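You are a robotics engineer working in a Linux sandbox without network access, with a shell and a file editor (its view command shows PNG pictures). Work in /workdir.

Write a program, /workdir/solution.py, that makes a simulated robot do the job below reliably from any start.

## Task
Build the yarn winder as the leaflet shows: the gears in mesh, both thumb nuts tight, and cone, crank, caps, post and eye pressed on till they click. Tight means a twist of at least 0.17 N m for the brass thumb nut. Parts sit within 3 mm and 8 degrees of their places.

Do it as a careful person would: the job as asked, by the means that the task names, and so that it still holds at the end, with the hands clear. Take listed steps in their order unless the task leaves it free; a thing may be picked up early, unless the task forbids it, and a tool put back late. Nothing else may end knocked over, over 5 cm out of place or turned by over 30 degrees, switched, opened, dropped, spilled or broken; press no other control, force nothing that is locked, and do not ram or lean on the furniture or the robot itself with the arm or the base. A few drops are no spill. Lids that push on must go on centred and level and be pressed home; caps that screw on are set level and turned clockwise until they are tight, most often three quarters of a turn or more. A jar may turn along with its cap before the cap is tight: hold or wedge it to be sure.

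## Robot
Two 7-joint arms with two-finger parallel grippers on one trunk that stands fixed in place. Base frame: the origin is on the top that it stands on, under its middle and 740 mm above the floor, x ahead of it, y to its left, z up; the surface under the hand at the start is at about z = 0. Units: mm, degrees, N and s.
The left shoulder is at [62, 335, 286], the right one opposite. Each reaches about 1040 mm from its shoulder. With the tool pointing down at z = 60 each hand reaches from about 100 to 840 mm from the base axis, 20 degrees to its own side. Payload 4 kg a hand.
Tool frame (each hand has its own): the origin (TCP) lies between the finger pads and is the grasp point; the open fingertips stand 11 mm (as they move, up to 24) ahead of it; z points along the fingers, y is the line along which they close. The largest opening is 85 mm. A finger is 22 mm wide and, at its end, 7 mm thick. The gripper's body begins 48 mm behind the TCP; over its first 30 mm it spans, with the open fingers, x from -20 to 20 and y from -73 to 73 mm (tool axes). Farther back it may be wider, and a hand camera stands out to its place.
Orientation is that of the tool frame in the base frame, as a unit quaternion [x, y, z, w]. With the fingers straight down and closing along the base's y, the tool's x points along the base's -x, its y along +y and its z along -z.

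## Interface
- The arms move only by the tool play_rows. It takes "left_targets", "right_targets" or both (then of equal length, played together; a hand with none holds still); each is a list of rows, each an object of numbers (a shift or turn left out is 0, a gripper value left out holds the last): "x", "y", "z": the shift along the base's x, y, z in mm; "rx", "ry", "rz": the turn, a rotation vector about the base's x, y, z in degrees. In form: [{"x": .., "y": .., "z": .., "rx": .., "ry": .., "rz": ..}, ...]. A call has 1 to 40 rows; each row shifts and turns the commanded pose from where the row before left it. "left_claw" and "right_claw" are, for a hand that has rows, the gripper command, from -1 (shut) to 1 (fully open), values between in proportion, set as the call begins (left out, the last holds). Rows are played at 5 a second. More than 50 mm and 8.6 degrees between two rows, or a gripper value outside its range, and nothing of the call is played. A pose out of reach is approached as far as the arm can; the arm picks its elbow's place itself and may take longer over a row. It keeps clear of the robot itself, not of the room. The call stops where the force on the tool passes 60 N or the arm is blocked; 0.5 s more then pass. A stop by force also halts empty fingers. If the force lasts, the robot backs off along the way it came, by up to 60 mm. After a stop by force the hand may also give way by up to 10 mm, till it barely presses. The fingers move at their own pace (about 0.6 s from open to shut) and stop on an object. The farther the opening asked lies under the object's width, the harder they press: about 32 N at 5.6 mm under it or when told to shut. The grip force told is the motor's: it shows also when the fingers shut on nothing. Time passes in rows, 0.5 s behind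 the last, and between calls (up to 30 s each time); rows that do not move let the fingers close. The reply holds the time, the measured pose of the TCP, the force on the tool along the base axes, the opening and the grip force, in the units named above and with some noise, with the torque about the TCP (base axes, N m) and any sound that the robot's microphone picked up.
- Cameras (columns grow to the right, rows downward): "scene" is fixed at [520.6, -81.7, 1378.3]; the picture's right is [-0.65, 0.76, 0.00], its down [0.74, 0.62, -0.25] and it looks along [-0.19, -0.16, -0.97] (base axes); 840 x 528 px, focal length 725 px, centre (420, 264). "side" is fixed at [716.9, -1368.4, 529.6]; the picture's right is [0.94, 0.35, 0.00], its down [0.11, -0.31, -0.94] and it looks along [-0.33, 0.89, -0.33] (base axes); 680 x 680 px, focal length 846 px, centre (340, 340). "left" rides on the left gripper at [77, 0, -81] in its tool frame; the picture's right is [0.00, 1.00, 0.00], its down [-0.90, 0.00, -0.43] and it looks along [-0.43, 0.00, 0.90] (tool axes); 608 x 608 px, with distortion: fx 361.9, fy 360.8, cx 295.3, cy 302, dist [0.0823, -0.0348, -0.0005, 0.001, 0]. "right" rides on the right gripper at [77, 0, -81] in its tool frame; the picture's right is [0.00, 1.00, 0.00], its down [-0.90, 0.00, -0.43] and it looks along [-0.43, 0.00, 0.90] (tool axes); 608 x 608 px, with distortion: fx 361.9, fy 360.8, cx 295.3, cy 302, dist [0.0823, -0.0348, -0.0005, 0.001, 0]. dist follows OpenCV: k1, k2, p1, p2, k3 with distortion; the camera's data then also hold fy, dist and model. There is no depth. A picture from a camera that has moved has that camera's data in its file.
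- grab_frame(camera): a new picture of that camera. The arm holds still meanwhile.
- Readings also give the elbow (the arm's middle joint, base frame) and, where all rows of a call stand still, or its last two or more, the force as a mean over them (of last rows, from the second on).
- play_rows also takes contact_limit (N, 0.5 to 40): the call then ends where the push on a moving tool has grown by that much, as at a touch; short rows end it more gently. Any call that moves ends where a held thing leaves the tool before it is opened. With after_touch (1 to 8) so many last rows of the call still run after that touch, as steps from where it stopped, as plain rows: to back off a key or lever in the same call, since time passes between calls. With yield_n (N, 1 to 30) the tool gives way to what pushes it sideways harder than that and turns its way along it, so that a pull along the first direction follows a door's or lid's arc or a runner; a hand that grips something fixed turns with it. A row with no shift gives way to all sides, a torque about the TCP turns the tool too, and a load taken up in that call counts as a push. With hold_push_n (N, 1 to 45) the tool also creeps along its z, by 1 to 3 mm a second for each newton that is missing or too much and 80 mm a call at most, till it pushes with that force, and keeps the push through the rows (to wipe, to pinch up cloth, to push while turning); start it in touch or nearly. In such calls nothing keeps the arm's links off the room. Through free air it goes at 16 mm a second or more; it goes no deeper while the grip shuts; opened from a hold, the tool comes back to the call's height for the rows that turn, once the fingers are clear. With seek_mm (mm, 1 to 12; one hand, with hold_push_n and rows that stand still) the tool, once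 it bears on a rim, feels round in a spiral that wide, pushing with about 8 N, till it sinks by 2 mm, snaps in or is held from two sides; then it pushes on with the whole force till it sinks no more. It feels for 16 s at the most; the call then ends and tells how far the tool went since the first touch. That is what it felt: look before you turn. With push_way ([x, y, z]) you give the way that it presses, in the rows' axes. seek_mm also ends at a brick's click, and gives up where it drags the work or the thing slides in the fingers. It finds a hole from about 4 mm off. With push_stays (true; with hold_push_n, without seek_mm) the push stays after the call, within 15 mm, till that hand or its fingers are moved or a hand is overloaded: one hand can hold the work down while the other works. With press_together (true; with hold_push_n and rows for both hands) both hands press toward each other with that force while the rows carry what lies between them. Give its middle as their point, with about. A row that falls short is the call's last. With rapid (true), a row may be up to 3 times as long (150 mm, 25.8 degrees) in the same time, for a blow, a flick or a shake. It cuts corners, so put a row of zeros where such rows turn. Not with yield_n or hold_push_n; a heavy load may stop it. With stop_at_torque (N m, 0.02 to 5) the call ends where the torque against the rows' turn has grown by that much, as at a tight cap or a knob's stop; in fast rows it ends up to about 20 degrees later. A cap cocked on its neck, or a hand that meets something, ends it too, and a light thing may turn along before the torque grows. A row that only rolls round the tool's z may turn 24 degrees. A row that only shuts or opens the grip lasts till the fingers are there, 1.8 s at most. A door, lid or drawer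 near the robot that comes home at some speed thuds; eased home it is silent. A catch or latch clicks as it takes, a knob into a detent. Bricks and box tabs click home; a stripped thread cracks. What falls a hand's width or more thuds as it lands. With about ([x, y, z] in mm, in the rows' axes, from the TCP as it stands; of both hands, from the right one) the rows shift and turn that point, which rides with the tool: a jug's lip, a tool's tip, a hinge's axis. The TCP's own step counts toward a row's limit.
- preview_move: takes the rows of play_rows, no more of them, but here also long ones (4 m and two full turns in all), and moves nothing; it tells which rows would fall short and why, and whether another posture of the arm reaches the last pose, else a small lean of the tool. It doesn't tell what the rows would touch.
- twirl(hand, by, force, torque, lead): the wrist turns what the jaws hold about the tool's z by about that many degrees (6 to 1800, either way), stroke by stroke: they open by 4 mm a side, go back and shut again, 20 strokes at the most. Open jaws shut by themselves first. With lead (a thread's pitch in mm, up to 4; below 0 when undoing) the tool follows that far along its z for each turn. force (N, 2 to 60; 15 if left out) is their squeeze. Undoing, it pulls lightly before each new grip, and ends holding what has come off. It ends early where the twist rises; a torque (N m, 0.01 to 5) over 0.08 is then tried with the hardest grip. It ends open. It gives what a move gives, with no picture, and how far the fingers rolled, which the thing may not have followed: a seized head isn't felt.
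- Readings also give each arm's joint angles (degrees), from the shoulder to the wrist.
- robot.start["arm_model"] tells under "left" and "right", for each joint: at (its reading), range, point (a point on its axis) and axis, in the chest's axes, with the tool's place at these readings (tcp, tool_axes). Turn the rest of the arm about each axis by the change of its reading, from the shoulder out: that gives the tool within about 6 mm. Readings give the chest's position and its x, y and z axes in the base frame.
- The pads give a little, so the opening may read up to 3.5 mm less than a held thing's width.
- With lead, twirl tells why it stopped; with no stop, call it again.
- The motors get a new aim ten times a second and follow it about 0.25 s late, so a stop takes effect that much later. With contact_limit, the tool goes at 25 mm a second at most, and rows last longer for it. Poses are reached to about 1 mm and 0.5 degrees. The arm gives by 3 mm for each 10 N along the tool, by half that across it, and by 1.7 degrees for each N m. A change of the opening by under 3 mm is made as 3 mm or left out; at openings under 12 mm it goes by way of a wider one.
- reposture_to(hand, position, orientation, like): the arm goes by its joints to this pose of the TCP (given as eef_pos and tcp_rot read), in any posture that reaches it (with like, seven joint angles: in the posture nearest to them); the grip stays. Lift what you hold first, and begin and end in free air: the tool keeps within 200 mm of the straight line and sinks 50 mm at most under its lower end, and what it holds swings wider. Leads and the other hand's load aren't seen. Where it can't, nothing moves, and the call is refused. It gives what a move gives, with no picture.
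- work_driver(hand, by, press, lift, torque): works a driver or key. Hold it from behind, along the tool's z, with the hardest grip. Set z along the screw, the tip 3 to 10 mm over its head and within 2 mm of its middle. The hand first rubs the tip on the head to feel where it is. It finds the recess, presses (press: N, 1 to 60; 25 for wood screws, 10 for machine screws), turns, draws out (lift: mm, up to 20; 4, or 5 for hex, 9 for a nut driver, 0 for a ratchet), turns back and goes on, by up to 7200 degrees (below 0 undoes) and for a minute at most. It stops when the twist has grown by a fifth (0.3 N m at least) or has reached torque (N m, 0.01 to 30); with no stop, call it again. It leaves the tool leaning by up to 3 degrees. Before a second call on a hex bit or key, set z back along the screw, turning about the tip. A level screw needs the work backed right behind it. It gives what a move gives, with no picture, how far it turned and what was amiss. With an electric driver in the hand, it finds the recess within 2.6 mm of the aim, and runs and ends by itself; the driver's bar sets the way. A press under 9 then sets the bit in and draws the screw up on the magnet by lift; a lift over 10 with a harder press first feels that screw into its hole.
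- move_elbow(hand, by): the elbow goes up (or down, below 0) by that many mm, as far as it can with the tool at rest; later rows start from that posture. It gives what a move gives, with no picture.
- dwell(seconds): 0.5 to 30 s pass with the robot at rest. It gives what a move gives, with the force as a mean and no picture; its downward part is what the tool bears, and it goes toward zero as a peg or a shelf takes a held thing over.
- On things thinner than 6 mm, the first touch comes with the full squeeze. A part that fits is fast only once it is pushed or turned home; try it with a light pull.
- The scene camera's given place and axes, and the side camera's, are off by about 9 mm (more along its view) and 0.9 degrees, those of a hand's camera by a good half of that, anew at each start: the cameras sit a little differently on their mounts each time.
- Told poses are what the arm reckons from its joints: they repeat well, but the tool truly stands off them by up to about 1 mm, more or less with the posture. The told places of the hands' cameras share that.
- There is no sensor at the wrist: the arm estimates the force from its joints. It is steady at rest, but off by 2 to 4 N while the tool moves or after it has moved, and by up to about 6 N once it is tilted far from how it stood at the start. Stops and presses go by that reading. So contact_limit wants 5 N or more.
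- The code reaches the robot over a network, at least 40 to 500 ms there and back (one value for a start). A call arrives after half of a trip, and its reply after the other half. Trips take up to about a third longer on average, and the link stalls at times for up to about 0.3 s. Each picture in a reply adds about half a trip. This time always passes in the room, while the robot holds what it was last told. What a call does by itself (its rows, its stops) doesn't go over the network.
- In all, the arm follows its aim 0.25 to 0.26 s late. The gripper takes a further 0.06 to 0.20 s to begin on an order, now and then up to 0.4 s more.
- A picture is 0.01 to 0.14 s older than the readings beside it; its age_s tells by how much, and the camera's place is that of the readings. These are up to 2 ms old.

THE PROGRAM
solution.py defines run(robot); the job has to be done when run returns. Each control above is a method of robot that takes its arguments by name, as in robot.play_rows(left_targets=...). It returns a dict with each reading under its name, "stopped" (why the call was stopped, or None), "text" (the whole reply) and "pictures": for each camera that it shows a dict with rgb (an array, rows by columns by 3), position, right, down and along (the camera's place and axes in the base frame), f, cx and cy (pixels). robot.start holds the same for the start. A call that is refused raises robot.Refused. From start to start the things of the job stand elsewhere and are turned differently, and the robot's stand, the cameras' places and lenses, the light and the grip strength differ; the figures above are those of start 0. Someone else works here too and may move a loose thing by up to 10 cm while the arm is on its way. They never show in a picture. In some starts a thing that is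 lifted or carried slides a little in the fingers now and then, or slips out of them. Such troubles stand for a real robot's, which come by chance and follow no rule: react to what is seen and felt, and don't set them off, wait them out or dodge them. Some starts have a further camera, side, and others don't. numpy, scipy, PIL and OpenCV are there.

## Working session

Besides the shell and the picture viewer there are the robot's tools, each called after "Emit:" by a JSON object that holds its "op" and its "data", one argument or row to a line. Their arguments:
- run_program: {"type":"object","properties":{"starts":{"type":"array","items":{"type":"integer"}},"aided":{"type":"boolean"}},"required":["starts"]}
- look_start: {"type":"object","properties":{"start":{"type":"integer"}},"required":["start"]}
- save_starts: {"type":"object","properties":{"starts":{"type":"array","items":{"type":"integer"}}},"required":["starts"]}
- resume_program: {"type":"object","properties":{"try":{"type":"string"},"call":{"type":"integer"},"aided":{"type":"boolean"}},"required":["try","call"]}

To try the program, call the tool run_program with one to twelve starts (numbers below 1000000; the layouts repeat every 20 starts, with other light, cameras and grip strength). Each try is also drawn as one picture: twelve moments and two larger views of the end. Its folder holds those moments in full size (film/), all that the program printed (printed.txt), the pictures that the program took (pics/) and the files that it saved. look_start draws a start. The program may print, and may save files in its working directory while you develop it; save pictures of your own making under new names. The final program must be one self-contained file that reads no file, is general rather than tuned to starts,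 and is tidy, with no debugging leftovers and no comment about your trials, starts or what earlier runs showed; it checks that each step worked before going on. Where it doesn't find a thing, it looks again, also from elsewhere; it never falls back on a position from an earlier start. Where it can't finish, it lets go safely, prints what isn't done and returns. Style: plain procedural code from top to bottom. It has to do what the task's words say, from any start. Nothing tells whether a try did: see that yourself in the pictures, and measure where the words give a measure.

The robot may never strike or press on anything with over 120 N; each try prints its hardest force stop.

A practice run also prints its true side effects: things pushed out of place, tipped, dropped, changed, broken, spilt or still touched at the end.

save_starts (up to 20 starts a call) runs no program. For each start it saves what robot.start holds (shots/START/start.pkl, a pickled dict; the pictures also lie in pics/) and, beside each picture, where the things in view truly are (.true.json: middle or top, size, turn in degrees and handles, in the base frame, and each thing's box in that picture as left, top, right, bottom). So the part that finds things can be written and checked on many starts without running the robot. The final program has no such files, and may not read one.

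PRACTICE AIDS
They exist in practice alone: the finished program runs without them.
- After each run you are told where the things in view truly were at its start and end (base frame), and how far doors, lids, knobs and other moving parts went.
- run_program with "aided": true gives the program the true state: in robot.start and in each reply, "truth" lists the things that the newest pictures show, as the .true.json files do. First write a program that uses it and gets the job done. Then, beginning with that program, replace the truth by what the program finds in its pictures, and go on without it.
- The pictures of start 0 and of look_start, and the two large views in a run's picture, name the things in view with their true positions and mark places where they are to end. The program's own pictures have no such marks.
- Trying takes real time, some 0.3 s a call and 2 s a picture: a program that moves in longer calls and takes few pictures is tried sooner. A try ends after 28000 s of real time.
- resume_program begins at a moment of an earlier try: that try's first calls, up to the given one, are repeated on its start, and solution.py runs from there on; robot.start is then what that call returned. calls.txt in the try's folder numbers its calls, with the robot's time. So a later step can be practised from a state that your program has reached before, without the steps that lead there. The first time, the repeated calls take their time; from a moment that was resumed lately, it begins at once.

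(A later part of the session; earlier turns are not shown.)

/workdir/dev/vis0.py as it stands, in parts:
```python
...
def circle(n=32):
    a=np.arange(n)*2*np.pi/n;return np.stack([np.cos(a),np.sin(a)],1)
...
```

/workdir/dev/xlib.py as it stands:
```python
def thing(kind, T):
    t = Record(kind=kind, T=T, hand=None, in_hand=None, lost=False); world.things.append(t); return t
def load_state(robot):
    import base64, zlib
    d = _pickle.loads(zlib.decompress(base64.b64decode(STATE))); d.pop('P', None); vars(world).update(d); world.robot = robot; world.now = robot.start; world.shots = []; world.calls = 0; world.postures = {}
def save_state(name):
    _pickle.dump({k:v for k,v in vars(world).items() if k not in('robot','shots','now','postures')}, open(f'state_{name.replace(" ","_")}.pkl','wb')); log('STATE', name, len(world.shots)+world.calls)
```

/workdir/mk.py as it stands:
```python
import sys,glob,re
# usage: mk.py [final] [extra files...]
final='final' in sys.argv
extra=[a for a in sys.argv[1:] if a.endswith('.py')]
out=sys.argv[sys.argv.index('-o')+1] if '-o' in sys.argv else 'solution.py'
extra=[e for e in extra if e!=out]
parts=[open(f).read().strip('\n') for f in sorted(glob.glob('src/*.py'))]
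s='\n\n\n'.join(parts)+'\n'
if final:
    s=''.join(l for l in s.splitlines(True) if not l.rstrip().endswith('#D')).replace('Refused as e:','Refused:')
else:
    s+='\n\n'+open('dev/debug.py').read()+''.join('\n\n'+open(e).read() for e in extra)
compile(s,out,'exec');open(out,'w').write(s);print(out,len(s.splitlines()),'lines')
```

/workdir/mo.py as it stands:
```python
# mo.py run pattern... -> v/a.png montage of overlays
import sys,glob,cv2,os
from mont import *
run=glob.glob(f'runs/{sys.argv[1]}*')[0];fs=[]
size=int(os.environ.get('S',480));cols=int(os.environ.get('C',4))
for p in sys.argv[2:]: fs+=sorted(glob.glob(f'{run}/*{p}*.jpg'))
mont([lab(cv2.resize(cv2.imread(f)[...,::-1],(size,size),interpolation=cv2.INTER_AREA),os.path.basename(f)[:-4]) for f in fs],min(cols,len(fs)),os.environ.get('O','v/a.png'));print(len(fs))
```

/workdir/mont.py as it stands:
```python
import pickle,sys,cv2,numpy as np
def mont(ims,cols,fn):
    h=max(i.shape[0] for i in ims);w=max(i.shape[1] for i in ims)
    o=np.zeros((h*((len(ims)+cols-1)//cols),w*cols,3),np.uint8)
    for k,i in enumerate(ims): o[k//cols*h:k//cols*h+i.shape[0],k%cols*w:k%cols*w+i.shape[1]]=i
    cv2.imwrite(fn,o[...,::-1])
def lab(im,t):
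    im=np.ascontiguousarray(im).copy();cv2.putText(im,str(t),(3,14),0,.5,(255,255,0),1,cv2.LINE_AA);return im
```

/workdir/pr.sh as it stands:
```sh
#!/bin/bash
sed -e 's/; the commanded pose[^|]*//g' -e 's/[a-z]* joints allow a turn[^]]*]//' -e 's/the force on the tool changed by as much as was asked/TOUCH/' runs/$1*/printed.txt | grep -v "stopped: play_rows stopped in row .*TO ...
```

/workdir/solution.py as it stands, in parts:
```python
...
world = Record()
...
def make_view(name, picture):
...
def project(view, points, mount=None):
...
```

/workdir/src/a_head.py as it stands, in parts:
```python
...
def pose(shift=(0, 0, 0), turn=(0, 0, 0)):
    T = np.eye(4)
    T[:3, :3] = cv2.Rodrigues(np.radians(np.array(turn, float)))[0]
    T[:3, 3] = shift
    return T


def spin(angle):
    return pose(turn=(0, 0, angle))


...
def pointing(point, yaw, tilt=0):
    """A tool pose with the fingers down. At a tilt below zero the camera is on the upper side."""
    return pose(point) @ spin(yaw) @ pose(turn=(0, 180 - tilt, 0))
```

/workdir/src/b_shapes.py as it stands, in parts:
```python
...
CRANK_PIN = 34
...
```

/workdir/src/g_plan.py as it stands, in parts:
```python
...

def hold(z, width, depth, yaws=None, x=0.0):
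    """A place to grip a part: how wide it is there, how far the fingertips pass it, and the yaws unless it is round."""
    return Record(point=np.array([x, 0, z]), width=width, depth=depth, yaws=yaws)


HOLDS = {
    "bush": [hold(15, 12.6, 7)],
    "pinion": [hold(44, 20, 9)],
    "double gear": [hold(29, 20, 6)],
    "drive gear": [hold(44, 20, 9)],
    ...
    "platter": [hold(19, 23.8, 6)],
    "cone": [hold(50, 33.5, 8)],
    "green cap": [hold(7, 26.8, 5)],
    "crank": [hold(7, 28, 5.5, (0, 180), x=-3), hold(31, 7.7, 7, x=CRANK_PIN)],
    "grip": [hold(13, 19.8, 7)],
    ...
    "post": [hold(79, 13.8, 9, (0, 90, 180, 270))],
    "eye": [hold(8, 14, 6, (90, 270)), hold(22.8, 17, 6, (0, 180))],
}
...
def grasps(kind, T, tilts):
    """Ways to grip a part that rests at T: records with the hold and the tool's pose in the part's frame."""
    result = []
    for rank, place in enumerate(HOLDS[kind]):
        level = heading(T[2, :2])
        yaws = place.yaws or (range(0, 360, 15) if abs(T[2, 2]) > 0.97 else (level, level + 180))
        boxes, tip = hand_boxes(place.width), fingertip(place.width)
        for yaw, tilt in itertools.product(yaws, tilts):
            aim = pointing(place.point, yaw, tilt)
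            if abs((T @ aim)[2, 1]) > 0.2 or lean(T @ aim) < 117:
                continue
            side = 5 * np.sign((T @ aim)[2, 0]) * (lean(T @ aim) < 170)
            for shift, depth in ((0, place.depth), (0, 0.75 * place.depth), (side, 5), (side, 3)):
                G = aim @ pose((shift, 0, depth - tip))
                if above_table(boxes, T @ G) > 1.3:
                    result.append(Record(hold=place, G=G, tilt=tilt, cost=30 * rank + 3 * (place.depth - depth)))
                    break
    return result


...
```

```bash
cd /workdir && python3 - <<'EOF'
s=open('src/g_plan.py').read()
s=s.replace('''def hold(z, width, depth, yaws=None, x=0.0):
    """A place to grip a part: how wide it is there, how far the fingertips pass it, and the yaws unless it is round."""
    return Record(point=np.array([x, 0, z]), width=width, depth=depth, yaws=yaws)
''','''def hold(z, width, depth, yaws=None, x=0.0):
    """A place to grip a part: how wide it is there, how far the fingertips pass it, and the yaws unless it is round."""
    return Record(point=np.array([x, 0, z]), width=width, depth=depth, yaws=yaws, endwise=False)


def endwise(length, depth, x=0.0):
    """A grip on top and bottom of a part that lies on its side."""
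    return Record(point=np.array([x, 0, length / 2]), width=length, depth=depth, yaws=(90, -90), endwise=True)
''')
s=s.replace('"cone": [hold(50, 33.5, 8)],','"cone": [hold(50, 33.5, 8), hold(59, 32, 8), endwise(77.7, 8)],')
s=s.replace('hold(31, 7.7, 7, x=CRANK_PIN)],','hold(31, 7.7, 7, x=CRANK_PIN), endwise(13, 6, x=5)],')
s=s.replace('hold(22.8, 17, 6, (0, 180))],','hold(22.8, 17, 6, (0, 180)), endwise(31.3, 5)],')
s=s.replace('''            aim = pointing(place.point, yaw, tilt)
''','''            aim = pointing(place.point, yaw, tilt)
            if place.endwise:
                aim, tilt = pose(place.point) @ spin(level + tilt) @ pose(turn=(yaw, 0, 0)), 90
''')
open('src/g_plan.py','w').write(s)
EOF
python3 mk.py dev/xlib.py dev/state.py dev/exp3.py;python3 t12.py | tail -4
```

```text
solution.py 1271 lines
cone None 0.5593798160552979
['post'] 1.8507907390594482
crank ('right', 45, '(311.4,170.9,-0.1) yaw -100.0 lean 0.0') 2.331146240234375
eye ('left', 90, '(411.0,95.3,6.9) yaw -123.0 lean 90.0') 0.6760692596435547
```

Emit:
{"op": "resume_program", "data": {
  "try": "014_start3",
  "call": 326,
  "aided": true
}}

```text
start 3: the program crashed; ended at 1101 s after 189 calls; force stops 0; side effects: wd button is still touched; picture: runs/016_start3/film.png
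truly, at the start (base frame, mm): brass bush middle [447.0, 6.0, 14.0], turned 105.0 degrees; brass bush middle [332.0, 182.0, 14.0], turned 28.0 degrees; brass bush middle [222.0, 84.0, 14.0], turned -12.0 degrees; blue pinion middle [464.0, 102.0, 33.0], turned 129.0 degrees; white double gear middle [157.0, 109.0, 19.0], turned 161.0 degrees; green drive gear middle [346.0, -354.0, 33.0], turned -4.0 degrees; black spacer middle [175.0, -10.0, 16.0], turned -176.0 degrees; black spacer middle [339.0, -452.0, 16.0], turned -48.0 degrees; grey bridge plate middle [486.0, -115.0, 16.0], turned -90.0 degrees; white crank grip middle [202.0, -174.0, 12.0], turned -114.0 degrees; blue platter middle [410.0, 222.0, 14.0], turned -130.0 degrees; brass thumb nut middle [501.0, -447.0, 7.0], turned -179.0 degrees; brass thumb nut middle [437.0, -289.0, 7.0], turned 140.0 degrees; purple crank middle [600.0, -381.0, 12.0], turned -45.0 degrees; black end cap middle [431.0, -447.0, 7.0], turned 44.0 degrees; white yarn cone middle [575.0, 181.0, 17.0], turned -178.0 degrees
truly, at the end (base frame, mm): brass bush middle [370.0, -71.0, 28.0], turned 99.0 degrees; blue pinion middle [370.0, -71.0, 50.0], turned 79.0 degrees; white double gear middle [369.0, -110.0, 36.0], turned 96.0 degrees; green drive gear middle [369.0, -152.0, 50.0], turned 88.0 degrees; black spacer middle [370.0, -40.0, 30.0], turned -86.0 degrees; black spacer middle [369.0, -194.0, 30.0], turned -139.0 degrees; grey bridge plate middle [370.0, -116.0, 50.0], turned -91.0 degrees; white crank grip middle [202.0, -174.0, 12.0], turned -114.0 degrees; blue platter middle [370.0, -71.0, 86.0], turned -101.0 degrees; brass thumb nut middle [370.0, -40.0, 61.0], turned -81.0 degrees; brass thumb nut middle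 [368.0, -194.0, 61.0], turned 62.0 degrees; purple crank middle [196.0, 183.0, 23.0], turned -104.0 degrees; black end cap middle [369.0, -186.0, 136.0], turned -17.0 degrees; white yarn cone middle [370.0, -71.0, 122.0], turned -14.0 degrees; green cone cap middle [370.0, -71.0, 161.0], turned 43.0 degrees; grey guide post middle [435.0, 94.0, 51.0], turned -161.0 degrees
h the tool turned by [29.0, -8.0, 0.0] degrees about the base axes)
[1044s c153 p17]    preview: right hand would fall short: row 8, 9, 10, 11, 14, 15 (row 8: the arm would meet the robot's body; short by 7.0 mm and 2.0 degrees; no clear posture reaches the last pose from here; it does with the tool turned by [29.0, -8.0, 0.0] degrees about the base axes)
[1044s c154 p17]    preview: left hand would fall short: row 13, 14, 15, 16, 17, 18, 19, 20, 21, 22, 23, 24, 25 (row 13: the arm would meet the robot's body; short by 41.0 mm and 6.0 degrees; another posture of the arm reaches the last pose)
[1044s c155 p17]    preview: left hand would fall short: row 12, 13, 14, 15, 16, 17, 18, 19, 20, 21, 22, 23, 24, 25 (row 12: the arm would meet the robot's body; short by 10.0 mm and 2.0 degrees; another posture of the arm reaches the last pose)
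[1044s c156 p17]    preview: left hand would fall short: row 15, 16, 17, 18, 19, 20, 21, 22, 23, 24, 25, 26, 27 (row 15: the arm would meet the robot's body; short by 20.0 mm and 3.0 degrees; another posture of the arm reaches the last pose)
[1044s c157 p17]    preview: left hand would fall short: row 30, 31, 32, 33, 34, 35, 36, 37, 38, 39, 40 (row 30: the arm would meet the other arm; short by 8.0 mm and 1.0 degrees; another posture of the arm reaches the last pose)
[1044s c157 p17]    reposture left [ 75.  30.   2.  67.  -1.  83. -28.]
[1044s c157 p17]    refused it found no way there; nothing moved
[1044s c157 p17] SETBACK the left arm found no way
[1088s c161 p18] look end cap [-0.15  0.76  0.    0.    0.    0.  ] 0.78
[1094s c164 p18] take end cap right tilt 0 [-0.05  0.94 -0.65 -0.06  0.15 -0.18] F [-0.09, 1.12, 1.01] M [-0.17, -0.12, 0.0] w 16.0 g 32.6
[1095s c165 p18] STATE end cap 183
[1100s c167 p19] in hand end cap tight [-0.57 -0.14 -0.05 -0.01 -0.01  0.  ] 0.59 loose [-0.52 -0.14 -0.14 -0.02 -0.13 -0.  ] 0.60 used [-0.57 -0.14 -0.05 -0.01 -0.01  0.  ] 0.59
[1100s c167 p19] winder [-0.23 -0.12  0.04  0.    0.   -0.12] 0.60
Traceback (most recent call last):
  File "solution.py", line 1252, in run
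    seat = line_up(part, st); lower(part, seat)
  File "solution.py", line 1161, in line_up
    look_at_turning_part(world.built[step.on], view)
                         ~~~~~~~~~~~^^^^^^^^^
KeyError: 'crank'
```

```bash
cd /workdir && W=260 ./pr.sh 016 | head -130; S=480 C=5 python3 mo.py 016 o
```

```text
[781s c0 p0] (614.2,183.8,20.9) yaw -177.9 lean 95.7 [575.57 182.38  17.05]
[781s c0 p0] STATE platter 0
[795s c4 p1] in hand platter tight [ 0.34  0.2   0.03  0.   -0.    0.31] 0.14 loose [ 2.98 -0.6  -2.94  0.1  -1.9  -0.16] 0.45 used [ 2.24 -0.61  0.12  0.1   0.01 -0.8 ] 0.66
[795s c4 p1] winder [ 0.4   3.35 -0.1   0.    0.   -0.29] 0.52
[798s c5 p1] hover [ 0.05  0.22 14.09  0.34  0.12  0.44] F [-0.9, -1.4, 1.4] M [0.23, -0.31, 0.11] w 23.7 g 33.0
[800s c6 p1] lower [ 0.7  -0.33 10.29 -0.01  0.19 -0.02] F [-1.1, -0.7, 2.4] M [0.06, -0.26, -0.08] w 23.7 g 32.8 
[801s c7 p1] roll [-0.24 -0.2  10.2  -0.18 -0.29 -9.67] F [0.1, -1.4, 1.4] M [0.24, -0.13, -0.05] w 23.7 g 32.6
[802s c8 p1] roll [  0.06  -0.25  10.3    0.05  -0.27 -20.22] F [-0.3, -2.2, 4.8] M [0.3, -0.15, 0.04] w 23.7 g 32.9
[804s c9 p1] roll [  0.07   0.43  10.49   0.26  -0.01 -30.12] F [-0.6, -2.9, 4.7] M [0.35, -0.19, -0.07] w 23.7 g 32.5
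[805s c10 p1] roll [ -0.01   0.25  10.48  -0.1    0.18 -39.92] F [-0.3, -1.3, 4.4] M [0.05, -0.19, -0.22] w 23.7 g 32.6
[806s c11 p1] roll [  0.16   0.16  10.49  -0.19  -0.07 -49.83] F [-0.7, -3.4, 3.4] M [0.24, -0.14, -0.11] w 23.7 g 33.0
[807s c12 p1] roll [ -0.03  -0.13   9.99   0.29  -0.02 -60.09] F [-1.1, -3.5, 3.1] M [0.26, -0.29, -0.02] w 23.7 g 32.9
[808s c13 p1] roll [ -0.23  -0.25   9.39   0.29   0.1  -70.29] F [0.3, -1.0, 3.5] M [0.07, -0.11, -0.03] w 23.7 g 32.7
[810s c14 p1] roll [  0.22   0.93   7.89  -0.47   0.25 -79.9 ] F [-0.8, -1.0, 0.6] M [0.16, -0.35, -0.06] w 23.7 g 32.7
[828s c15 p1] push 8 {'seek_mm': 2} [-0.41 -0.84  0.81 -0.56 -0.12 -0.73] F [-1.14, -1.44, 8.11] M [0.19, -0.22, -0.11] w 23.7 g 32.5 the left tool went since the first touch: [-1.2, 0.8, 0.1]
[829s c16 p1] push 10 {} [-0.29 -1.03  0.61 -0.56 -0.12  0.1 ] F [1.4, -3.08, 9.36] M [0.22, -0.27, -0.05] w 23.7 g 32.8 
[832s c18 p2] winder [0.18 0.59 0.23 0.   0.   0.02] 0.51
[832s c18 p2] check [-0.11  0.74  1.01  0.    0.    0.44] 0.6711055219242045 [{'name': 'blue platter', 'centre': [369.0, -71.0, 86.0], 'size': [56.0, 56.0, 27.0], 'yaw': -103.0, 'tilt': 0, 'foot_top_z': [72.0, 99.0]}]
[832s c18 p2] detour post left 0 (499.9,196.0,0.0) yaw 62.0 lean 0.0 to (436.0,95.1,-0.1) yaw 20.0 lean 0.0
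[843s c20 p3] look post [ 0.41 -0.68 -0.01  0.    0.    0.22] 0.34
[849s c23 p3] take post left tilt 0 [-0.01 -0.12 -0.27 -0.1  -0.06  0.04] F [-1.19, -1.5, 1.69] M [0.21, -0.31, 0.07] w 14.0 g 33.0
[853s c26 p4] in hand post tight [-0.03 -0.94 -0.05  0.34  0.12 -0.66] 0.30 loose [ 1.63 -0.97  0.88  0.38  1.67 -0.87] 0.29 used [-0.03 -0.94 -0.05  0.34  0.12 -0.66] 0.30
[857s c28 p4] set down post [ 0.11 -0.31  0.07  0.14 -0.08  0.07] F [-0.5, -0.7, 2.5] M [0.13, -0.1, -0.09] w 14.0 g 32.8
[860s c30 p4] detour cone right -45 (614.2,183.8,20.9) yaw -177.9 lean 95.7 to (286.3,146.0,-0.1) yaw 0.0 lean 0.0
[860s c31 p4]    preview: left hand would fall short: row 19, 20, 21, 22, 23, 24, 25, 26, 27, 28, 29, 30, 31, 32, 33, 34, 35, 36, 37 (row 19: the arm would meet the robot's body; short by 21.0 mm and 4.0 degrees; another posture of the arm reaches the last pos
[883s c35 p5] look cone [-1.   -1.15 -0.13 -0.   -0.   -0.12] 0.73
[889s c38 p5] take cone right tilt -45 [-0.21 -0.35  0.59  0.05 -0.33  0.33] F [0.63, -0.9, 0.55] M [-0.04, -0.02, 0.05] w 32.8 g 32.9
[896s c41 p6] in hand cone tight [-0.58  0.8  -0.71 -0.01 -0.11 -0.37] 0.61 loose [ 0.47  1.8  -0.87 -0.03  0.57 -1.47] 0.56 used [ 0.12  0.9  -1.38  0.05  0.09 -0.49] 0.72
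[900s c43 p6] set down cone [ 0.25 -0.74  0.68 -0.17  0.08  0.4 ] F [-0.3, 2.5, 0.7] M [-0.28, -0.23, 0.32] w 32.8 g 32.9
[912s c47 p7] look cone [ 0.2  -0.78  0.1   0.    0.    0.  ] 0.78
[918s c50 p7] take cone right tilt 0 [ 0.   -0.24  0.45  0.33  0.09  0.02] F [0.93, 2.3, 1.56] M [-0.33, 0.08, 0.07] w 32.8 g 32.4
[919s c51 p7] STATE cone 58
[922s c53 p8] in hand cone tight [-0.56 -1.06 -0.32  0.1   0.23 -0.37] 0.78 loose [-0.52 -1.07 -0.4   0.1   0.2  -1.41] 0.78 used [-0.56 -1.06 -0.32  0.1   0.23 -0.37] 0.78
[922s c53 p8] winder [-0.65 -1.08 -0.11  0.    0.   -0.03] 0.51
[926s c54 p8] hover [-0.25  0.09 19.01  0.02 -0.05 -0.1 ] F [-0.1, 1.9, 1.7] M [-0.24, -0.13, -0.1] w 32.8 g 33.0
[928s c55 p8] lower [ 1.05  1.18  2.81  0.02 -0.05  0.01] F [-0.9, -0.2, 2.7] M [-0.02, -0.1, 0.0] w 32.8 g 32.3 
[930s c56 p8] push 10 {} [ 1.33  0.91  2.61  0.13 -0.04  0.01] F [-0.71, 0.17, 7.63] M [-0.25, 0.11, 0.02] w 32.8 g 32.9 
[931s c57 p8] push 15 {} [ 1.64  1.26  2.51  0.26 -0.14  0.14] F [0.58, -0.25, 13.7] M [-0.17, 0.37, 0.0] w 32.8 g 32.5 
[933s c58 p8]    SOUND heard: snap
[933s c58 p8] push 20 {} [ 2.44  1.66  1.41  0.26 -0.14  0.14] F [-0.27, -0.14, 18.9] M [-0.22, 0.13, 0.0] w 32.8 g 32.4 heard: snap
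[934s c59 p8] push 25 {} [ 2.71  1.89  1.31  0.29 -0.36  0.01] F [-1.08, -0.18, 23.79] M [-0.27, 0.11, 0.01] w 32.8 g 32.5 
[936s c60 p8] push 30 {} [ 4.24  2.41  1.01  0.3  -0.48  0.01] F [-0.99, -0.84, 28.77] M [-0.42, 0.17, -0.08] w 32.8 g 32.5 
[938s c61 p8] push 38 {} [ 5.89  3.52  0.71  0.57 -0.79  0.01] F [-0.06, -1.57, 34.72] M [-0.26, 0.26, 0.02] w 32.8 g 33.2 
[941s c63 p9] winder [0.11 0.   0.06 0.   0.   0.01] 0.52
[941s c63 p9] check [-0.14 -0.03  1.64  0.    0.   -0.61] 0.6811034511250087 [{'name': 'white yarn cone', 'centre': [370.0, -71.0, 122.0], 'size': [42.0, 42.0, 78.0], 'yaw': -15.0, 'tilt': 0, 'foot_top_z': [83.0, 161.0]}, {'name': 'green cone cap', 'centre': [
[952s c65 p10] look green cap [ 0.02 -0.06 -0.01  0.    0.    0.  ] 0.54
[958s c68 p10] take green cap right tilt 0 [ 0.58  0.26  0.25  0.32 -0.04 -0.11] F [1.17, 1.02, 2.0] M [-0.16, 0.07, 0.21] w 27.9 g 32.6
[959s c69 p10] STATE green cap 79
[964s c71 p11] in hand green cap tight [ 0.   -0.33  0.14  0.01  0.08  0.  ] 0.55 loose [ 0.64 -0.39 -0.48  0.03  3.67 -0.48] 0.65 used [ -1.23   0.09  -1.93  -0.24 -31.36  -1.54] 0.77
[964s c71 p11] winder [ 0.23  0.05 -0.01  0.    0.    0.05] 0.51
[968s c72 p11] hover [ 0.65 -0.33 10.59  0.07 -0.04 -0.05] F [1.3, -0.7, 0.6] M [0.02, 0.04, -0.03] w 27.9 g 32.6
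[970s c73 p11] lower [ 0.54  0.23  9.99 -0.03 -0.01 -0.08] F [-0.1, 0.0, 0.9] M [-0.15, -0.17, -0.03] w 27.9 g 32.6 
[977s c74 p11]    stopped: play_rows stopped in row 4 (right hand): it sank and bears again, or is held from two sides
[977s c74 p11]    SOUND the right tool went since the first touch: [-1.8, 2.0, -4.2] | heard: snap | stopped in row 4 (right hand): it sank and bears again, or is held from two sides
[977s c74 p11] push 8 {'seek_mm': 3} [-1.25  2.76  4.14  0.04  0.23 -0.06] F [-0.27, 0.16, 7.63] M [-0.1, -0.06, 0.09] w 27.6 g 32.7 the right tool went since the first touch: [-1.8, 2.0, -4.2] | heard: snap | stopped in row 4 (right hand): it sank and bears a
[979s c75 p11] push 10 {} [-0.64  3.17  3.32 -0.17 -0.09 -0.1 ] F [-1.53, -1.95, 8.75] M [-0.15, 0.02, 0.18] w 27.6 g 33.0 
[980s c76 p11] push 15 {} [-0.68  3.31  3.13 -0.1  -0.22 -0.06] F [-1.08, -2.18, 14.07] M [-0.08, 0.06, -0.01] w 27.6 g 33.0 
[982s c77 p11] push 20 {} [-0.13  3.39  3.06 -0.13 -0.36 -0.09] F [-1.3, -2.78, 18.23] M [-0.11, -0.1, 0.13] w 27.6 g 32.8 
[984s c78 p11] push 25 {} [ 0.31  4.38  2.68 -0.16 -0.47 -0.08] F [-0.89, -2.03, 24.25] M [-0.37, -0.2, 0.0] w 27.6 g 33.7 
[985s c79 p11] push 30 {} [ 1.07  4.38  2.69 -0.35 -0.41 -0.24] F [-1.63, -2.89, 29.6] M [-0.38, -0.21, 0.09] w 27.6 g 33.1 
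[987s c80 p11] push 38 {} [ 0.82  4.16  0.82 -0.38 -0.55 -0.27] F [-2.06, -1.49, 34.34] M [-0.72, -0.03, -0.17] w 27.9 g 32.5 
[990s c82 p12] winder [-0.01  0.11  0.07  0.    0.   -0.11] 0.67
[990s c82 p12] check [ 0.16 -0.11  4.27  0.    0.    0.41] 0.9461013516524197 [{'name': 'black end cap', 'centre': [431.0, -447.0, 7.0], 'size': [16.0, 16.0, 13.0], 'yaw': 44.0, 'tilt': 0, 'foot_top_z': [0.0, 13.0]}, {'name': 'green cone cap', 'centre': [370.0
[990s c82 p12] detour crank right 45 (605.9,-354.2,13.2) yaw -45.5 lean 90.0 to (311.1,120.9,-0.1) yaw 40.0 lean 0.0
[1003s c84 p13] look crank [ 0.01  0.34  0.04  0.   -0.   -0.06] 0.76
[1009s c87 p13] take crank right tilt 45 [ 0.15 -0.69 -0.08 -0.41 -0.38 -0.15] F [0.88, -0.74, 0.45] M [-0.22, 0.05, 0.07] w 8.1 g 32.7
[1012s c91 p13]    preview: right hand would fall short: row 31, 32 (row 31: the arm would meet the other arm; short by 38.0 mm and 0.0 degrees; no clear posture reaches the last pose from here; it does with the tool turned by [2.0, 13.0, -7.0] degrees about t
[1012s c92 p13]    preview: right hand would fall short: row 30, 31 (row 30: the arm would meet the other arm; short by 39.0 mm and 0.0 degrees; no clear posture reaches the last pose from here; it does with the tool turned by [2.0, 13.0, -7.0] degrees about t
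[1012s c93 p13]    preview: right hand would fall short: row 32, 33 (row 32: the arm would meet the other arm; short by 19.0 mm and 0.0 degrees; no clear posture reaches the last pose from here; it does with the tool turned by [2.0, 13.0, -7.0] degrees about t
[1012s c94 p13]    preview: right hand would fall short: row 32, 33 (row 32: the arm would meet the other arm; short by 19.0 mm and 0.0 degrees; no clear posture reaches the last pose from here; it does with the tool turned by [2.0, 13.0, -7.0] degrees about t
[1018s c96 p13]    reposture right [ 96.  55.  47.  46.   7. 101.  78.]
[1025s c98 p13]    preview: right hand would fall short: row 7, 8 (row 7: the arm would meet the other arm; short by 31.0 mm and 0.0 degrees; no clear posture reaches the last pose from here; it does with the tool turned by [2.0, 13.0, -7.0] degrees about the 
[1025s c99 p13]    preview: right hand would fall short: row 7, 8 (row 7: the arm would meet the other arm; short by 31.0 mm and 0.0 degrees; no clear posture reaches the last pose from here; it does with the tool turned by [2.0, 13.0, -7.0] degrees about the 
[1025s c100 p13]    preview: right hand would fall short: row 20, 21, 22, 23, 24, 25, 26, 27, 28, 29, 38, 39, 40 (row 20: the arm would meet the robot's body; short by 11.0 mm and 1.0 degrees; no clear posture reaches the last pose from here; it does with the 
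[1025s c101 p13]    preview: right hand would fall short: row 24, 25, 26, 27, 28, 29, 30, 31, 32, 33, 34, 35, 36, 37, 38, 39, 40 (row 24: the arm would meet the robot's body; short by 26.0 mm and 4.0 degrees; no clear posture reaches the last pose from here; i
[1025s c101 p13] SETBACK the right arm found no way
[1036s c105 p13]    SOUND heard: thud
[1036s c105 p14] look crank [-0.44 -0.17  0.   -0.   -0.    0.15] 0.05
[1036s c105 p15] MOVED {'name': 'purple crank', 'centre': [196.0, 183.0, 23.0], 'size': [56.0, 26.0, 45.0], 'yaw': -104.0, 'tilt': 0, 'foot_top_z': [0.0, 45.0]}
[1036s c105 p15] SETBACK moved
[1036s c105 p15] detour crank right 30 (199.6,205.6,305.7) yaw -55.4 lean 45.1 to (311.1,120.9,-0.1) yaw -60.0 lean 0.0
[1044s c109 p16] look crank [-0.44 -0.82 -0.   -0.    0.    0.54] 0.05
[1044s c109 p17] MOVED {'name': 'purple crank', 'centre': [196.0, 183.0, 23.0], 'size': [56.0, 26.0, 45.0], 'yaw': -104.0, 'tilt': 0, 'foot_top_z': [0.0, 45.0]}
[1044s c109 p17] SETBACK moved
[1044s c110 p17]    preview: right hand would fall short: row 5, 6, 7, 8, 9, 10, 11, 12, 13, 14, 17, 18, 19, 20, 21, 22, 23, 24, 27, 28 (row 5: the arm would meet the other arm; short by 11.0 mm and 2.0 degrees; another posture of the arm reaches the last pose
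[1044s c111 p17]    preview: right hand would fall short: row 4, 5, 6, 7, 8, 9, 10, 11, 12, 13, 14, 15, 18, 19, 20 (row 4: the arm would meet the other arm; short by 17.0 mm and 3.0 degrees; another posture of the arm reaches the last pose)
[1044s c112 p17]    preview: right hand would fall short: row 5, 6, 7, 8, 9, 10, 11, 12, 13, 14, 17, 18, 19, 20, 21, 22, 23, 24, 27, 28 (row 5: the arm would meet the other arm; short by 11.0 mm and 2.0 degrees; another posture of the arm reaches the last pose
[1044s c113 p17]    preview: right hand would fall short: row 4, 5, 6, 7, 8, 9, 10, 11, 12, 13, 14, 15, 18, 19, 20 (row 4: the arm would meet the other arm; short by 17.0 mm and 3.0 degrees; another posture of the arm reaches the last pose)
[1044s c114 p17]    preview: right hand would fall short: row 6, 7, 8, 9, 10, 12, 13, 14, 16, 17, 18 (row 6: the arm would meet the other arm; short by 10.0 mm and 2.0 degrees; another posture of the arm reaches the last pose)
[1044s c115 p17]    preview: right hand would fall short: row 6, 7, 8, 9, 10, 11 (row 6: the arm would meet the other arm; short by 42.0 mm and 8.0 degrees; another posture of the arm reaches the last pose)
[1044s c116 p17]    preview: right hand would fall short: row 6, 7, 8, 9, 10, 12, 13, 14, 16, 17, 18 (row 6: the arm would meet the other arm; short by 10.0 mm and 2.0 degrees; another posture of the arm reaches the last pose)
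[1044s c117 p17]    preview: right hand would fall short: row 6, 7, 8, 9, 10, 11 (row 6: the arm would meet the other arm; short by 42.0 mm and 8.0 degrees; another posture of the arm reaches the last pose)
[1044s c118 p17]    preview: right hand would fall short: row 8, 9, 10, 11, 13, 14, 15 (row 8: the arm would meet the robot's body; short by 19.0 mm and 4.0 degrees; no clear posture reaches the last pose from here; it does with the tool turned by [29.0, -8.0,
[1044s c119 p17]    preview: right hand would fall short: row 8, 9, 10, 11, 14, 15 (row 8: the arm would meet the robot's body; short by 7.0 mm and 2.0 degrees; no clear posture reaches the last pose from here; it does with the tool turned by [29.0, -8.0, 0.0]
[1044s c120 p17]    preview: right hand would fall short: row 8, 9, 10, 11, 13, 14, 15 (row 8: the arm would meet the robot's body; short by 19.0 mm and 4.0 degrees; no clear posture reaches the last pose from here; it does with the tool turned by [29.0, -8.0,
[1044s c121 p17]    preview: right hand would fall short: row 8, 9, 10, 11, 14, 15 (row 8: the arm would meet the robot's body; short by 7.0 mm and 2.0 degrees; no clear posture reaches the last pose from here; it does with the tool turned by [29.0, -8.0, 0.0]
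[1044s c122 p17]    preview: left hand would fall short: row 13, 14, 15, 16, 17, 18, 19, 20, 21, 22, 23, 24 (row 13: the arm would meet the robot's body; short by 38.0 mm and 6.0 degrees; another posture of the arm reaches the last pose)
[1044s c123 p17]    preview: left hand would fall short: row 13, 14, 15, 16, 17, 18, 19, 20, 21, 22, 23, 24, 25 (row 13: the arm would meet the robot's body; short by 37.0 mm and 6.0 degrees; another posture of the arm reaches the last pose)
[1044s c124 p17]    preview: left hand would fall short: row 15, 16, 17, 18, 19, 20, 21, 22, 23, 24, 25, 26, 27, 28 (row 15: the arm would meet the robot's body; short by 24.0 mm and 4.0 degrees; another posture of the arm reaches the last pose)
[1044s c125 p17]    preview: left hand would fall short: row 30, 32, 33, 34, 35, 38, 39, 40 (row 30: the arm would meet the other arm; short by 22.0 mm and 2.0 degrees; another posture of the arm reaches the last pose)
[1044s c125 p17]    reposture left [ 75.  30.   2.  67.  -1.  83. -43.]
[1044s c125 p17]    refused it found no way there; nothing moved
[1044s c125 p17] SETBACK the left arm found no way
[1044s c126 p17]    preview: right hand would fall short: row 5, 6, 7, 8, 9, 10, 11, 12, 13, 14, 17, 18, 19, 20, 21, 22, 23, 24, 27, 28 (row 5: the arm would meet the other arm; short by 11.0 mm and 2.0 degrees; another posture of the arm reaches the last pose
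[1044s c127 p17]    preview: right hand would fall short: row 4, 5, 6, 7, 8, 9, 10, 11, 12, 13, 14, 15, 18, 19, 20 (row 4: the arm would meet the other arm; short by 17.0 mm and 3.0 degrees; another posture of the arm reaches the last pose)
[1044s c128 p17]    preview: right hand would fall short: row 5, 6, 7, 8, 9, 10, 11, 12, 13, 14, 17, 18, 19, 20, 21, 22, 23, 24, 27, 28 (row 5: the arm would meet the other arm; short by 11.0 mm and 2.0 degrees; another posture of the arm reaches the last pose
[1044s c129 p17]    preview: right hand would fall short: row 4, 5, 6, 7, 8, 9, 10, 11, 12, 13, 14, 15, 18, 19, 20 (row 4: the arm would meet the other arm; short by 17.0 mm and 3.0 degrees; another posture of the arm reaches the last pose)
[1044s c130 p17]    preview: right hand would fall short: row 6, 7, 8, 9, 10, 12, 13, 14, 16, 17, 18 (row 6: the arm would meet the other arm; short by 10.0 mm and 2.0 degrees; another posture of the arm reaches the last pose)
[1044s c131 p17]    preview: right hand would fall short: row 6, 7, 8, 9, 10, 11 (row 6: the arm would meet the other arm; short by 42.0 mm and 8.0 degrees; another posture of the arm reaches the last pose)
[1044s c132 p17]    preview: right hand would fall short: row 6, 7, 8, 9, 10, 12, 13, 14, 16, 17, 18 (row 6: the arm would meet the other arm; short by 10.0 mm and 2.0 degrees; another posture of the arm reaches the last pose)
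[1044s c133 p17]    preview: right hand would fall short: row 6, 7, 8, 9, 10, 11 (row 6: the arm would meet the other arm; short by 42.0 mm and 8.0 degrees; another posture of the arm reaches the last pose)
[1044s c134 p17]    preview: right hand would fall short: row 8, 9, 10, 11, 13, 14, 15 (row 8: the arm would meet the robot's body; short by 19.0 mm and 4.0 degrees; no clear posture reaches the last pose from here; it does with the tool turned by [29.0, -8.0,
[1044s c135 p17]    preview: right hand would fall short: row 8, 9, 10, 11, 14, 15 (row 8: the arm would meet the robot's body; short by 7.0 mm and 2.0 degrees; no clear posture reaches the last pose from here; it does with the tool turned by [29.0, -8.0, 0.0]
[1044s c136 p17]    preview: right hand would fall short: row 8, 9, 10, 11, 13, 14, 15 (row 8: the arm would meet the robot's body; short by 19.0 mm and 4.0 degrees; no clear posture reaches the last pose from here; it does with the tool turned by [29.0, -8.0,
[1044s c137 p17]    preview: right hand would fall short: row 8, 9, 10, 11, 14, 15 (row 8: the arm would meet the robot's body; short by 7.0 mm and 2.0 degrees; no clear posture reaches the last pose from here; it does with the tool turned by [29.0, -8.0, 0.0]
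[1044s c138 p17]    preview: left hand would fall short: row 13, 14, 15, 16, 17, 18, 19, 20, 21, 22, 23, 24, 25 (row 13: the arm would meet the robot's body; short by 33.0 mm and 6.0 degrees; another posture of the arm reaches the last pose)
[1044s c139 p17]    preview: left hand would fall short: row 13, 14, 15, 16, 17, 18, 19, 20, 21, 22, 23, 24, 25, 26 (row 13: the arm would meet the robot's body; short by 11.0 mm and 2.0 degrees; another posture of the arm reaches the last pose)
[1044s c140 p17]    preview: left hand would fall short: row 16, 17, 18, 19, 20, 21, 22, 23, 24, 25, 26, 27, 28 (row 16: the arm would meet the robot's body; short by 43.0 mm and 8.0 degrees; another posture of the arm reaches the last pose)
[1044s c141 p17]    preview: left hand would fall short: row 31, 32, 33, 34, 35, 36, 37, 38, 39, 40 (row 31: the arm would meet the other arm; short by 69.0 mm and 7.0 degrees; another posture of the arm reaches the last pose)
[1044s c141 p17]    reposture left [ 75.  30.   2.  67.  -1.  83. -58.]
[1044s c141 p17]    refused it found no way there; nothing moved
[1044s c141 p17] SETBACK the left arm found no way
[1044s c142 p17]    preview: right hand would fall short: row 5, 6, 7, 8, 9, 10, 11, 12, 13, 14, 17, 18, 19, 20, 21, 22, 23, 24, 27, 28 (row 5: the arm would meet the other arm; short by 11.0 mm and 2.0 degrees; another posture of the arm reaches the last pose
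[1044s c143 p17]    preview: right hand would fall short: row 4, 5, 6, 7, 8, 9, 10, 11, 12, 13, 14, 15, 18, 19, 20 (row 4: the arm would meet the other arm; short by 17.0 mm and 3.0 degrees; another posture of the arm reaches the last pose)
[1044s c144 p17]    preview: right hand would fall short: row 5, 6, 7, 8, 9, 10, 11, 12, 13, 14, 17, 18, 19, 20, 21, 22, 23, 24, 27, 28 (row 5: the arm would meet the other arm; short by 11.0 mm and 2.0 degrees; another posture of the arm reaches the last pose
[1044s c145 p17]    preview: right hand would fall short: row 4, 5, 6, 7, 8, 9, 10, 11, 12, 13, 14, 15, 18, 19, 20 (row 4: the arm would meet the other arm; short by 17.0 mm and 3.0 degrees; another posture of the arm reaches the last pose)
[1044s c146 p17]    preview: right hand would fall short: row 6, 7, 8, 9, 10, 12, 13, 14, 16, 17, 18 (row 6: the arm would meet the other arm; short by 10.0 mm and 2.0 degrees; another posture of the arm reaches the last pose)
[1044s c147 p17]    preview: right hand would fall short: row 6, 7, 8, 9, 10, 11 (row 6: the arm would meet the other arm; short by 42.0 mm and 8.0 degrees; another posture of the arm reaches the last pose)
[1044s c148 p17]    preview: right hand would fall short: row 6, 7, 8, 9, 10, 12, 13, 14, 16, 17, 18 (row 6: the arm would meet the other arm; short by 10.0 mm and 2.0 degrees; another posture of the arm reaches the last pose)
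[1044s c149 p17]    preview: right hand would fall short: row 6, 7, 8, 9, 10, 11 (row 6: the arm would meet the other arm; short by 42.0 mm and 8.0 degrees; another posture of the arm reaches the last pose)
16
```

View /workdir/v/a.png

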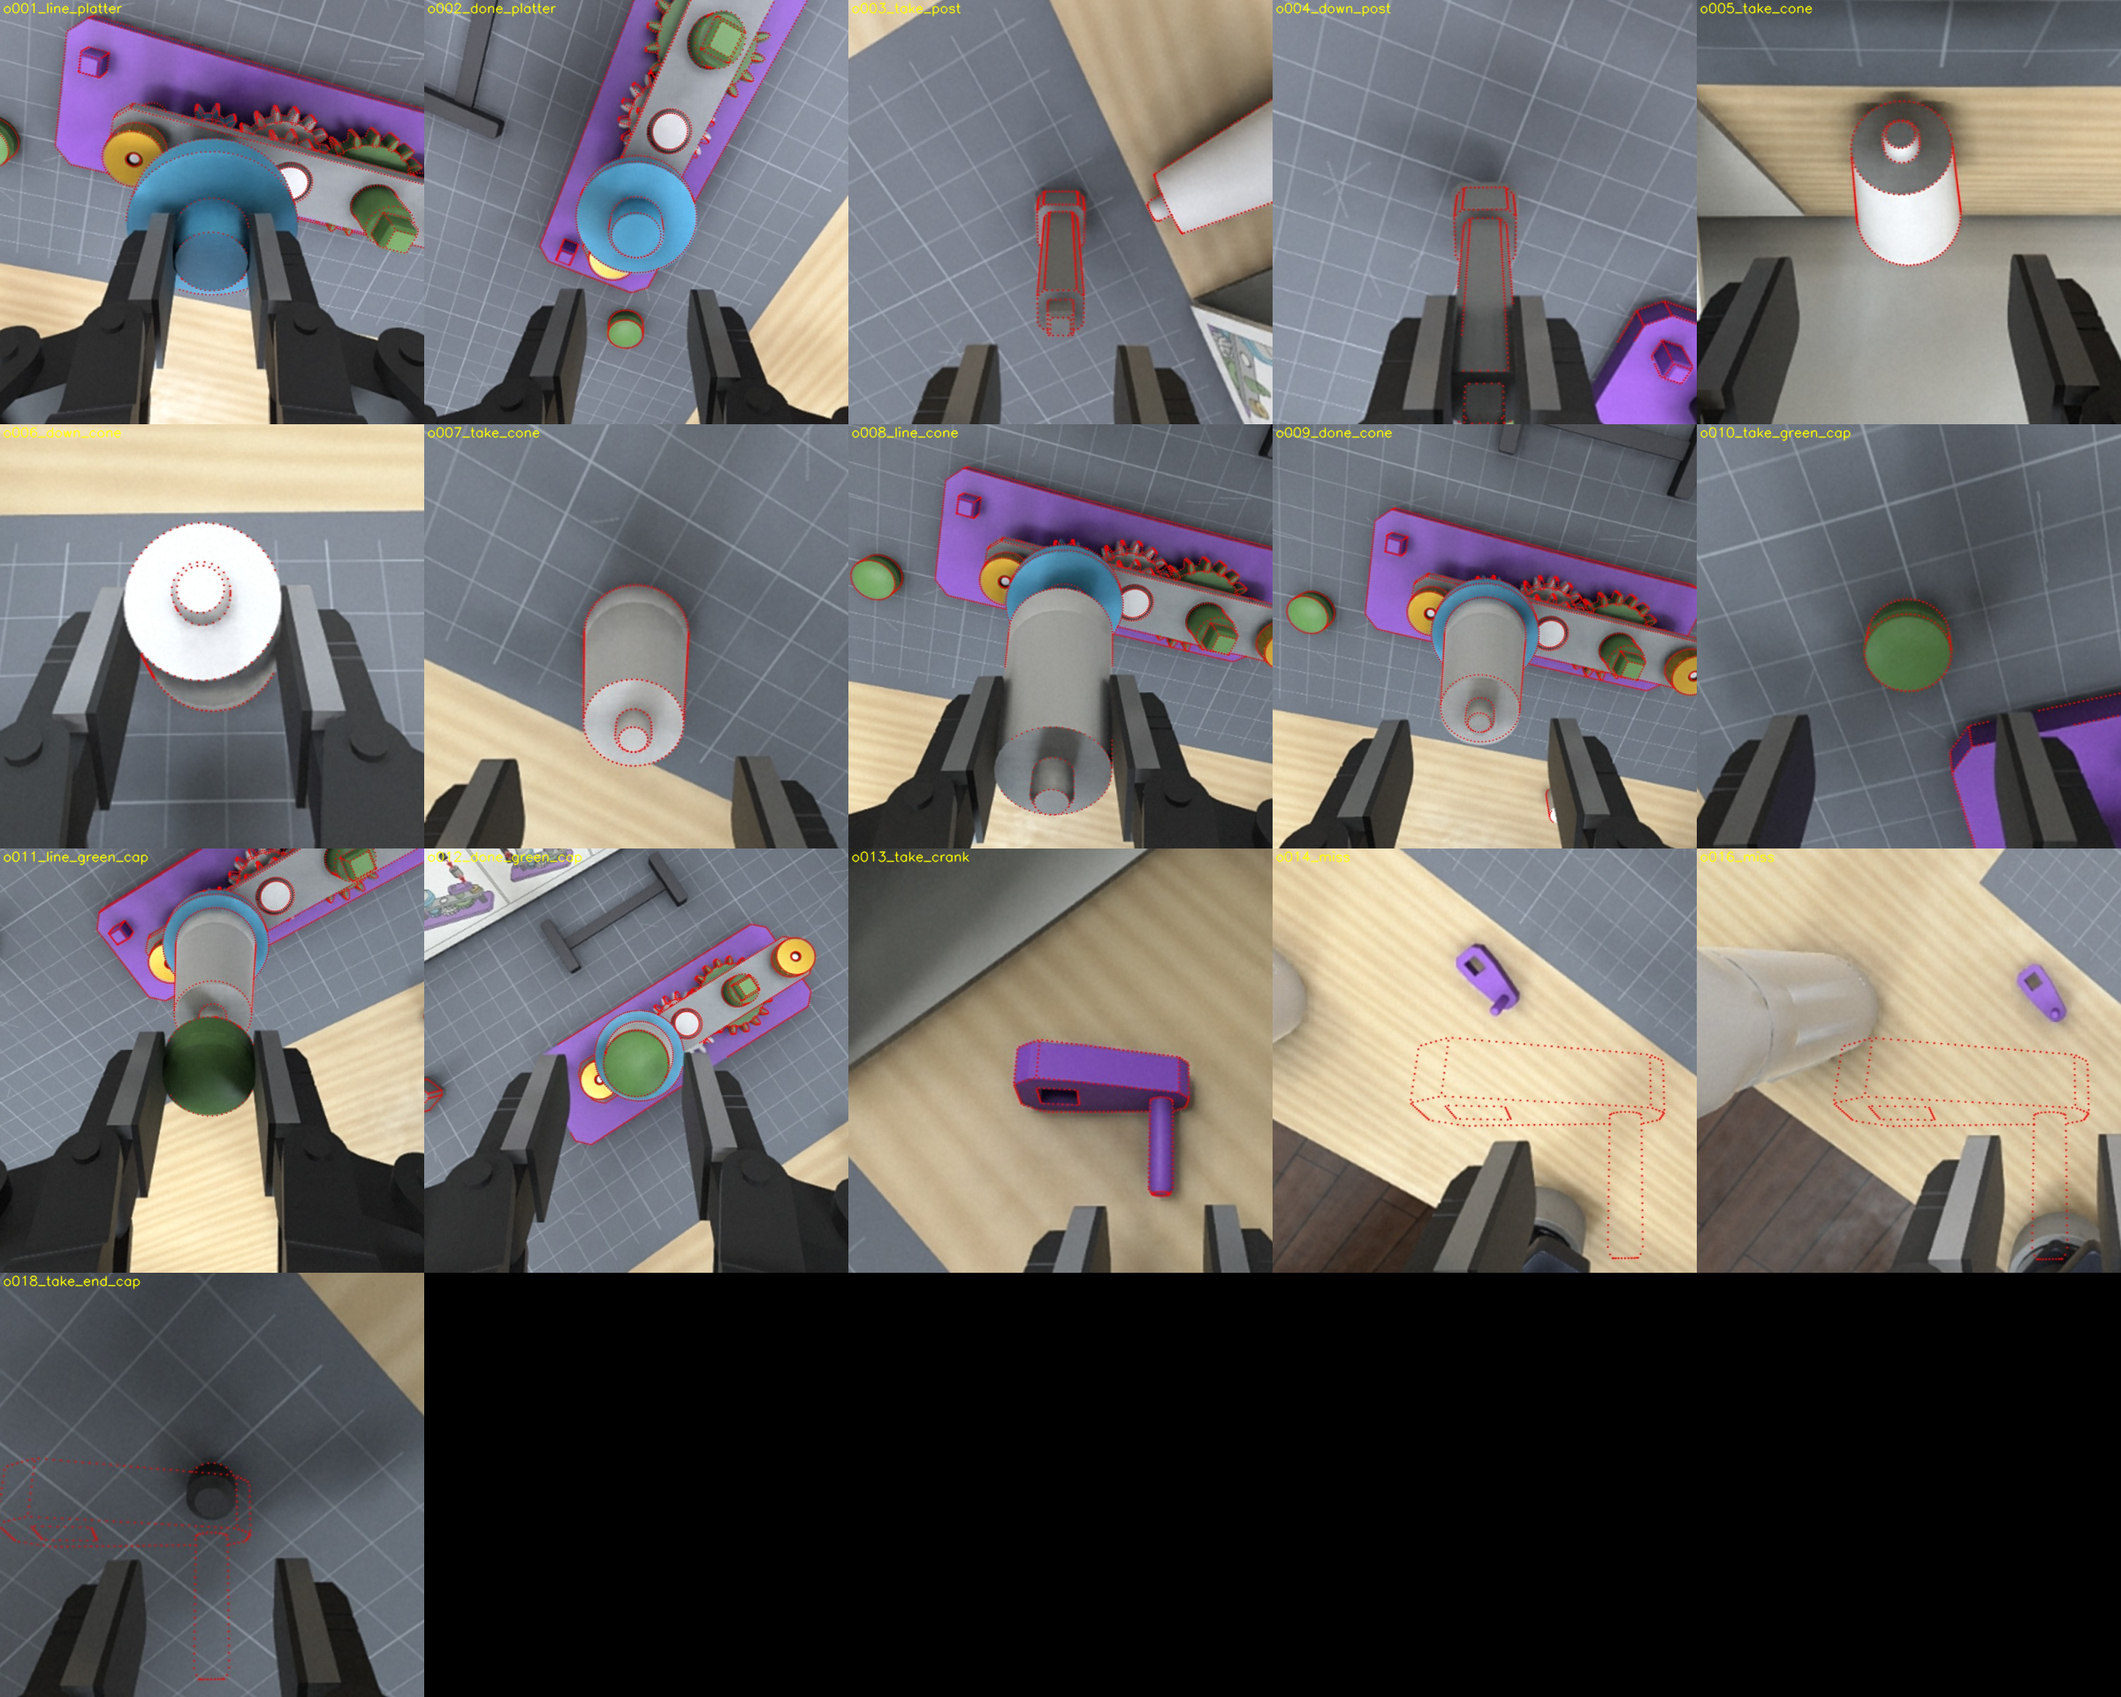

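```bash
cd /workdir && cat > t15.py <<'EOF'
exec(open('solution.py').read())
import pickle
from mont import *
world.mounts={}
ims=[]
for s in range(20):
    st=pickle.load(open(f'shots/{s}/start.pkl','rb'))
    for n in ('side',):
        if n not in st['pictures']: continue
        v=make_view(n,st['pictures'][n]);im=v.rgb.copy()
        c=project(v,np.array([0,0,200.]))
        if not (0<c[0]<680): continue
        for z in range(0,900,100):
            for x in (0,-100,100):
                p=project(v,np.array([x,0,z*1.]));cv2.circle(im,tuple(np.round(p).astype(int)),2,(255,0,0) if x==0 else (0,0,255) if x>0 else (0,200,0),-1)
        ims.append(lab(im,f'{s} {v.told[:3,3].round()}'))
print(len(ims));mont(ims[:6],3,'v/a.png')
EOF
python3 t15.py
```

```text
18
```

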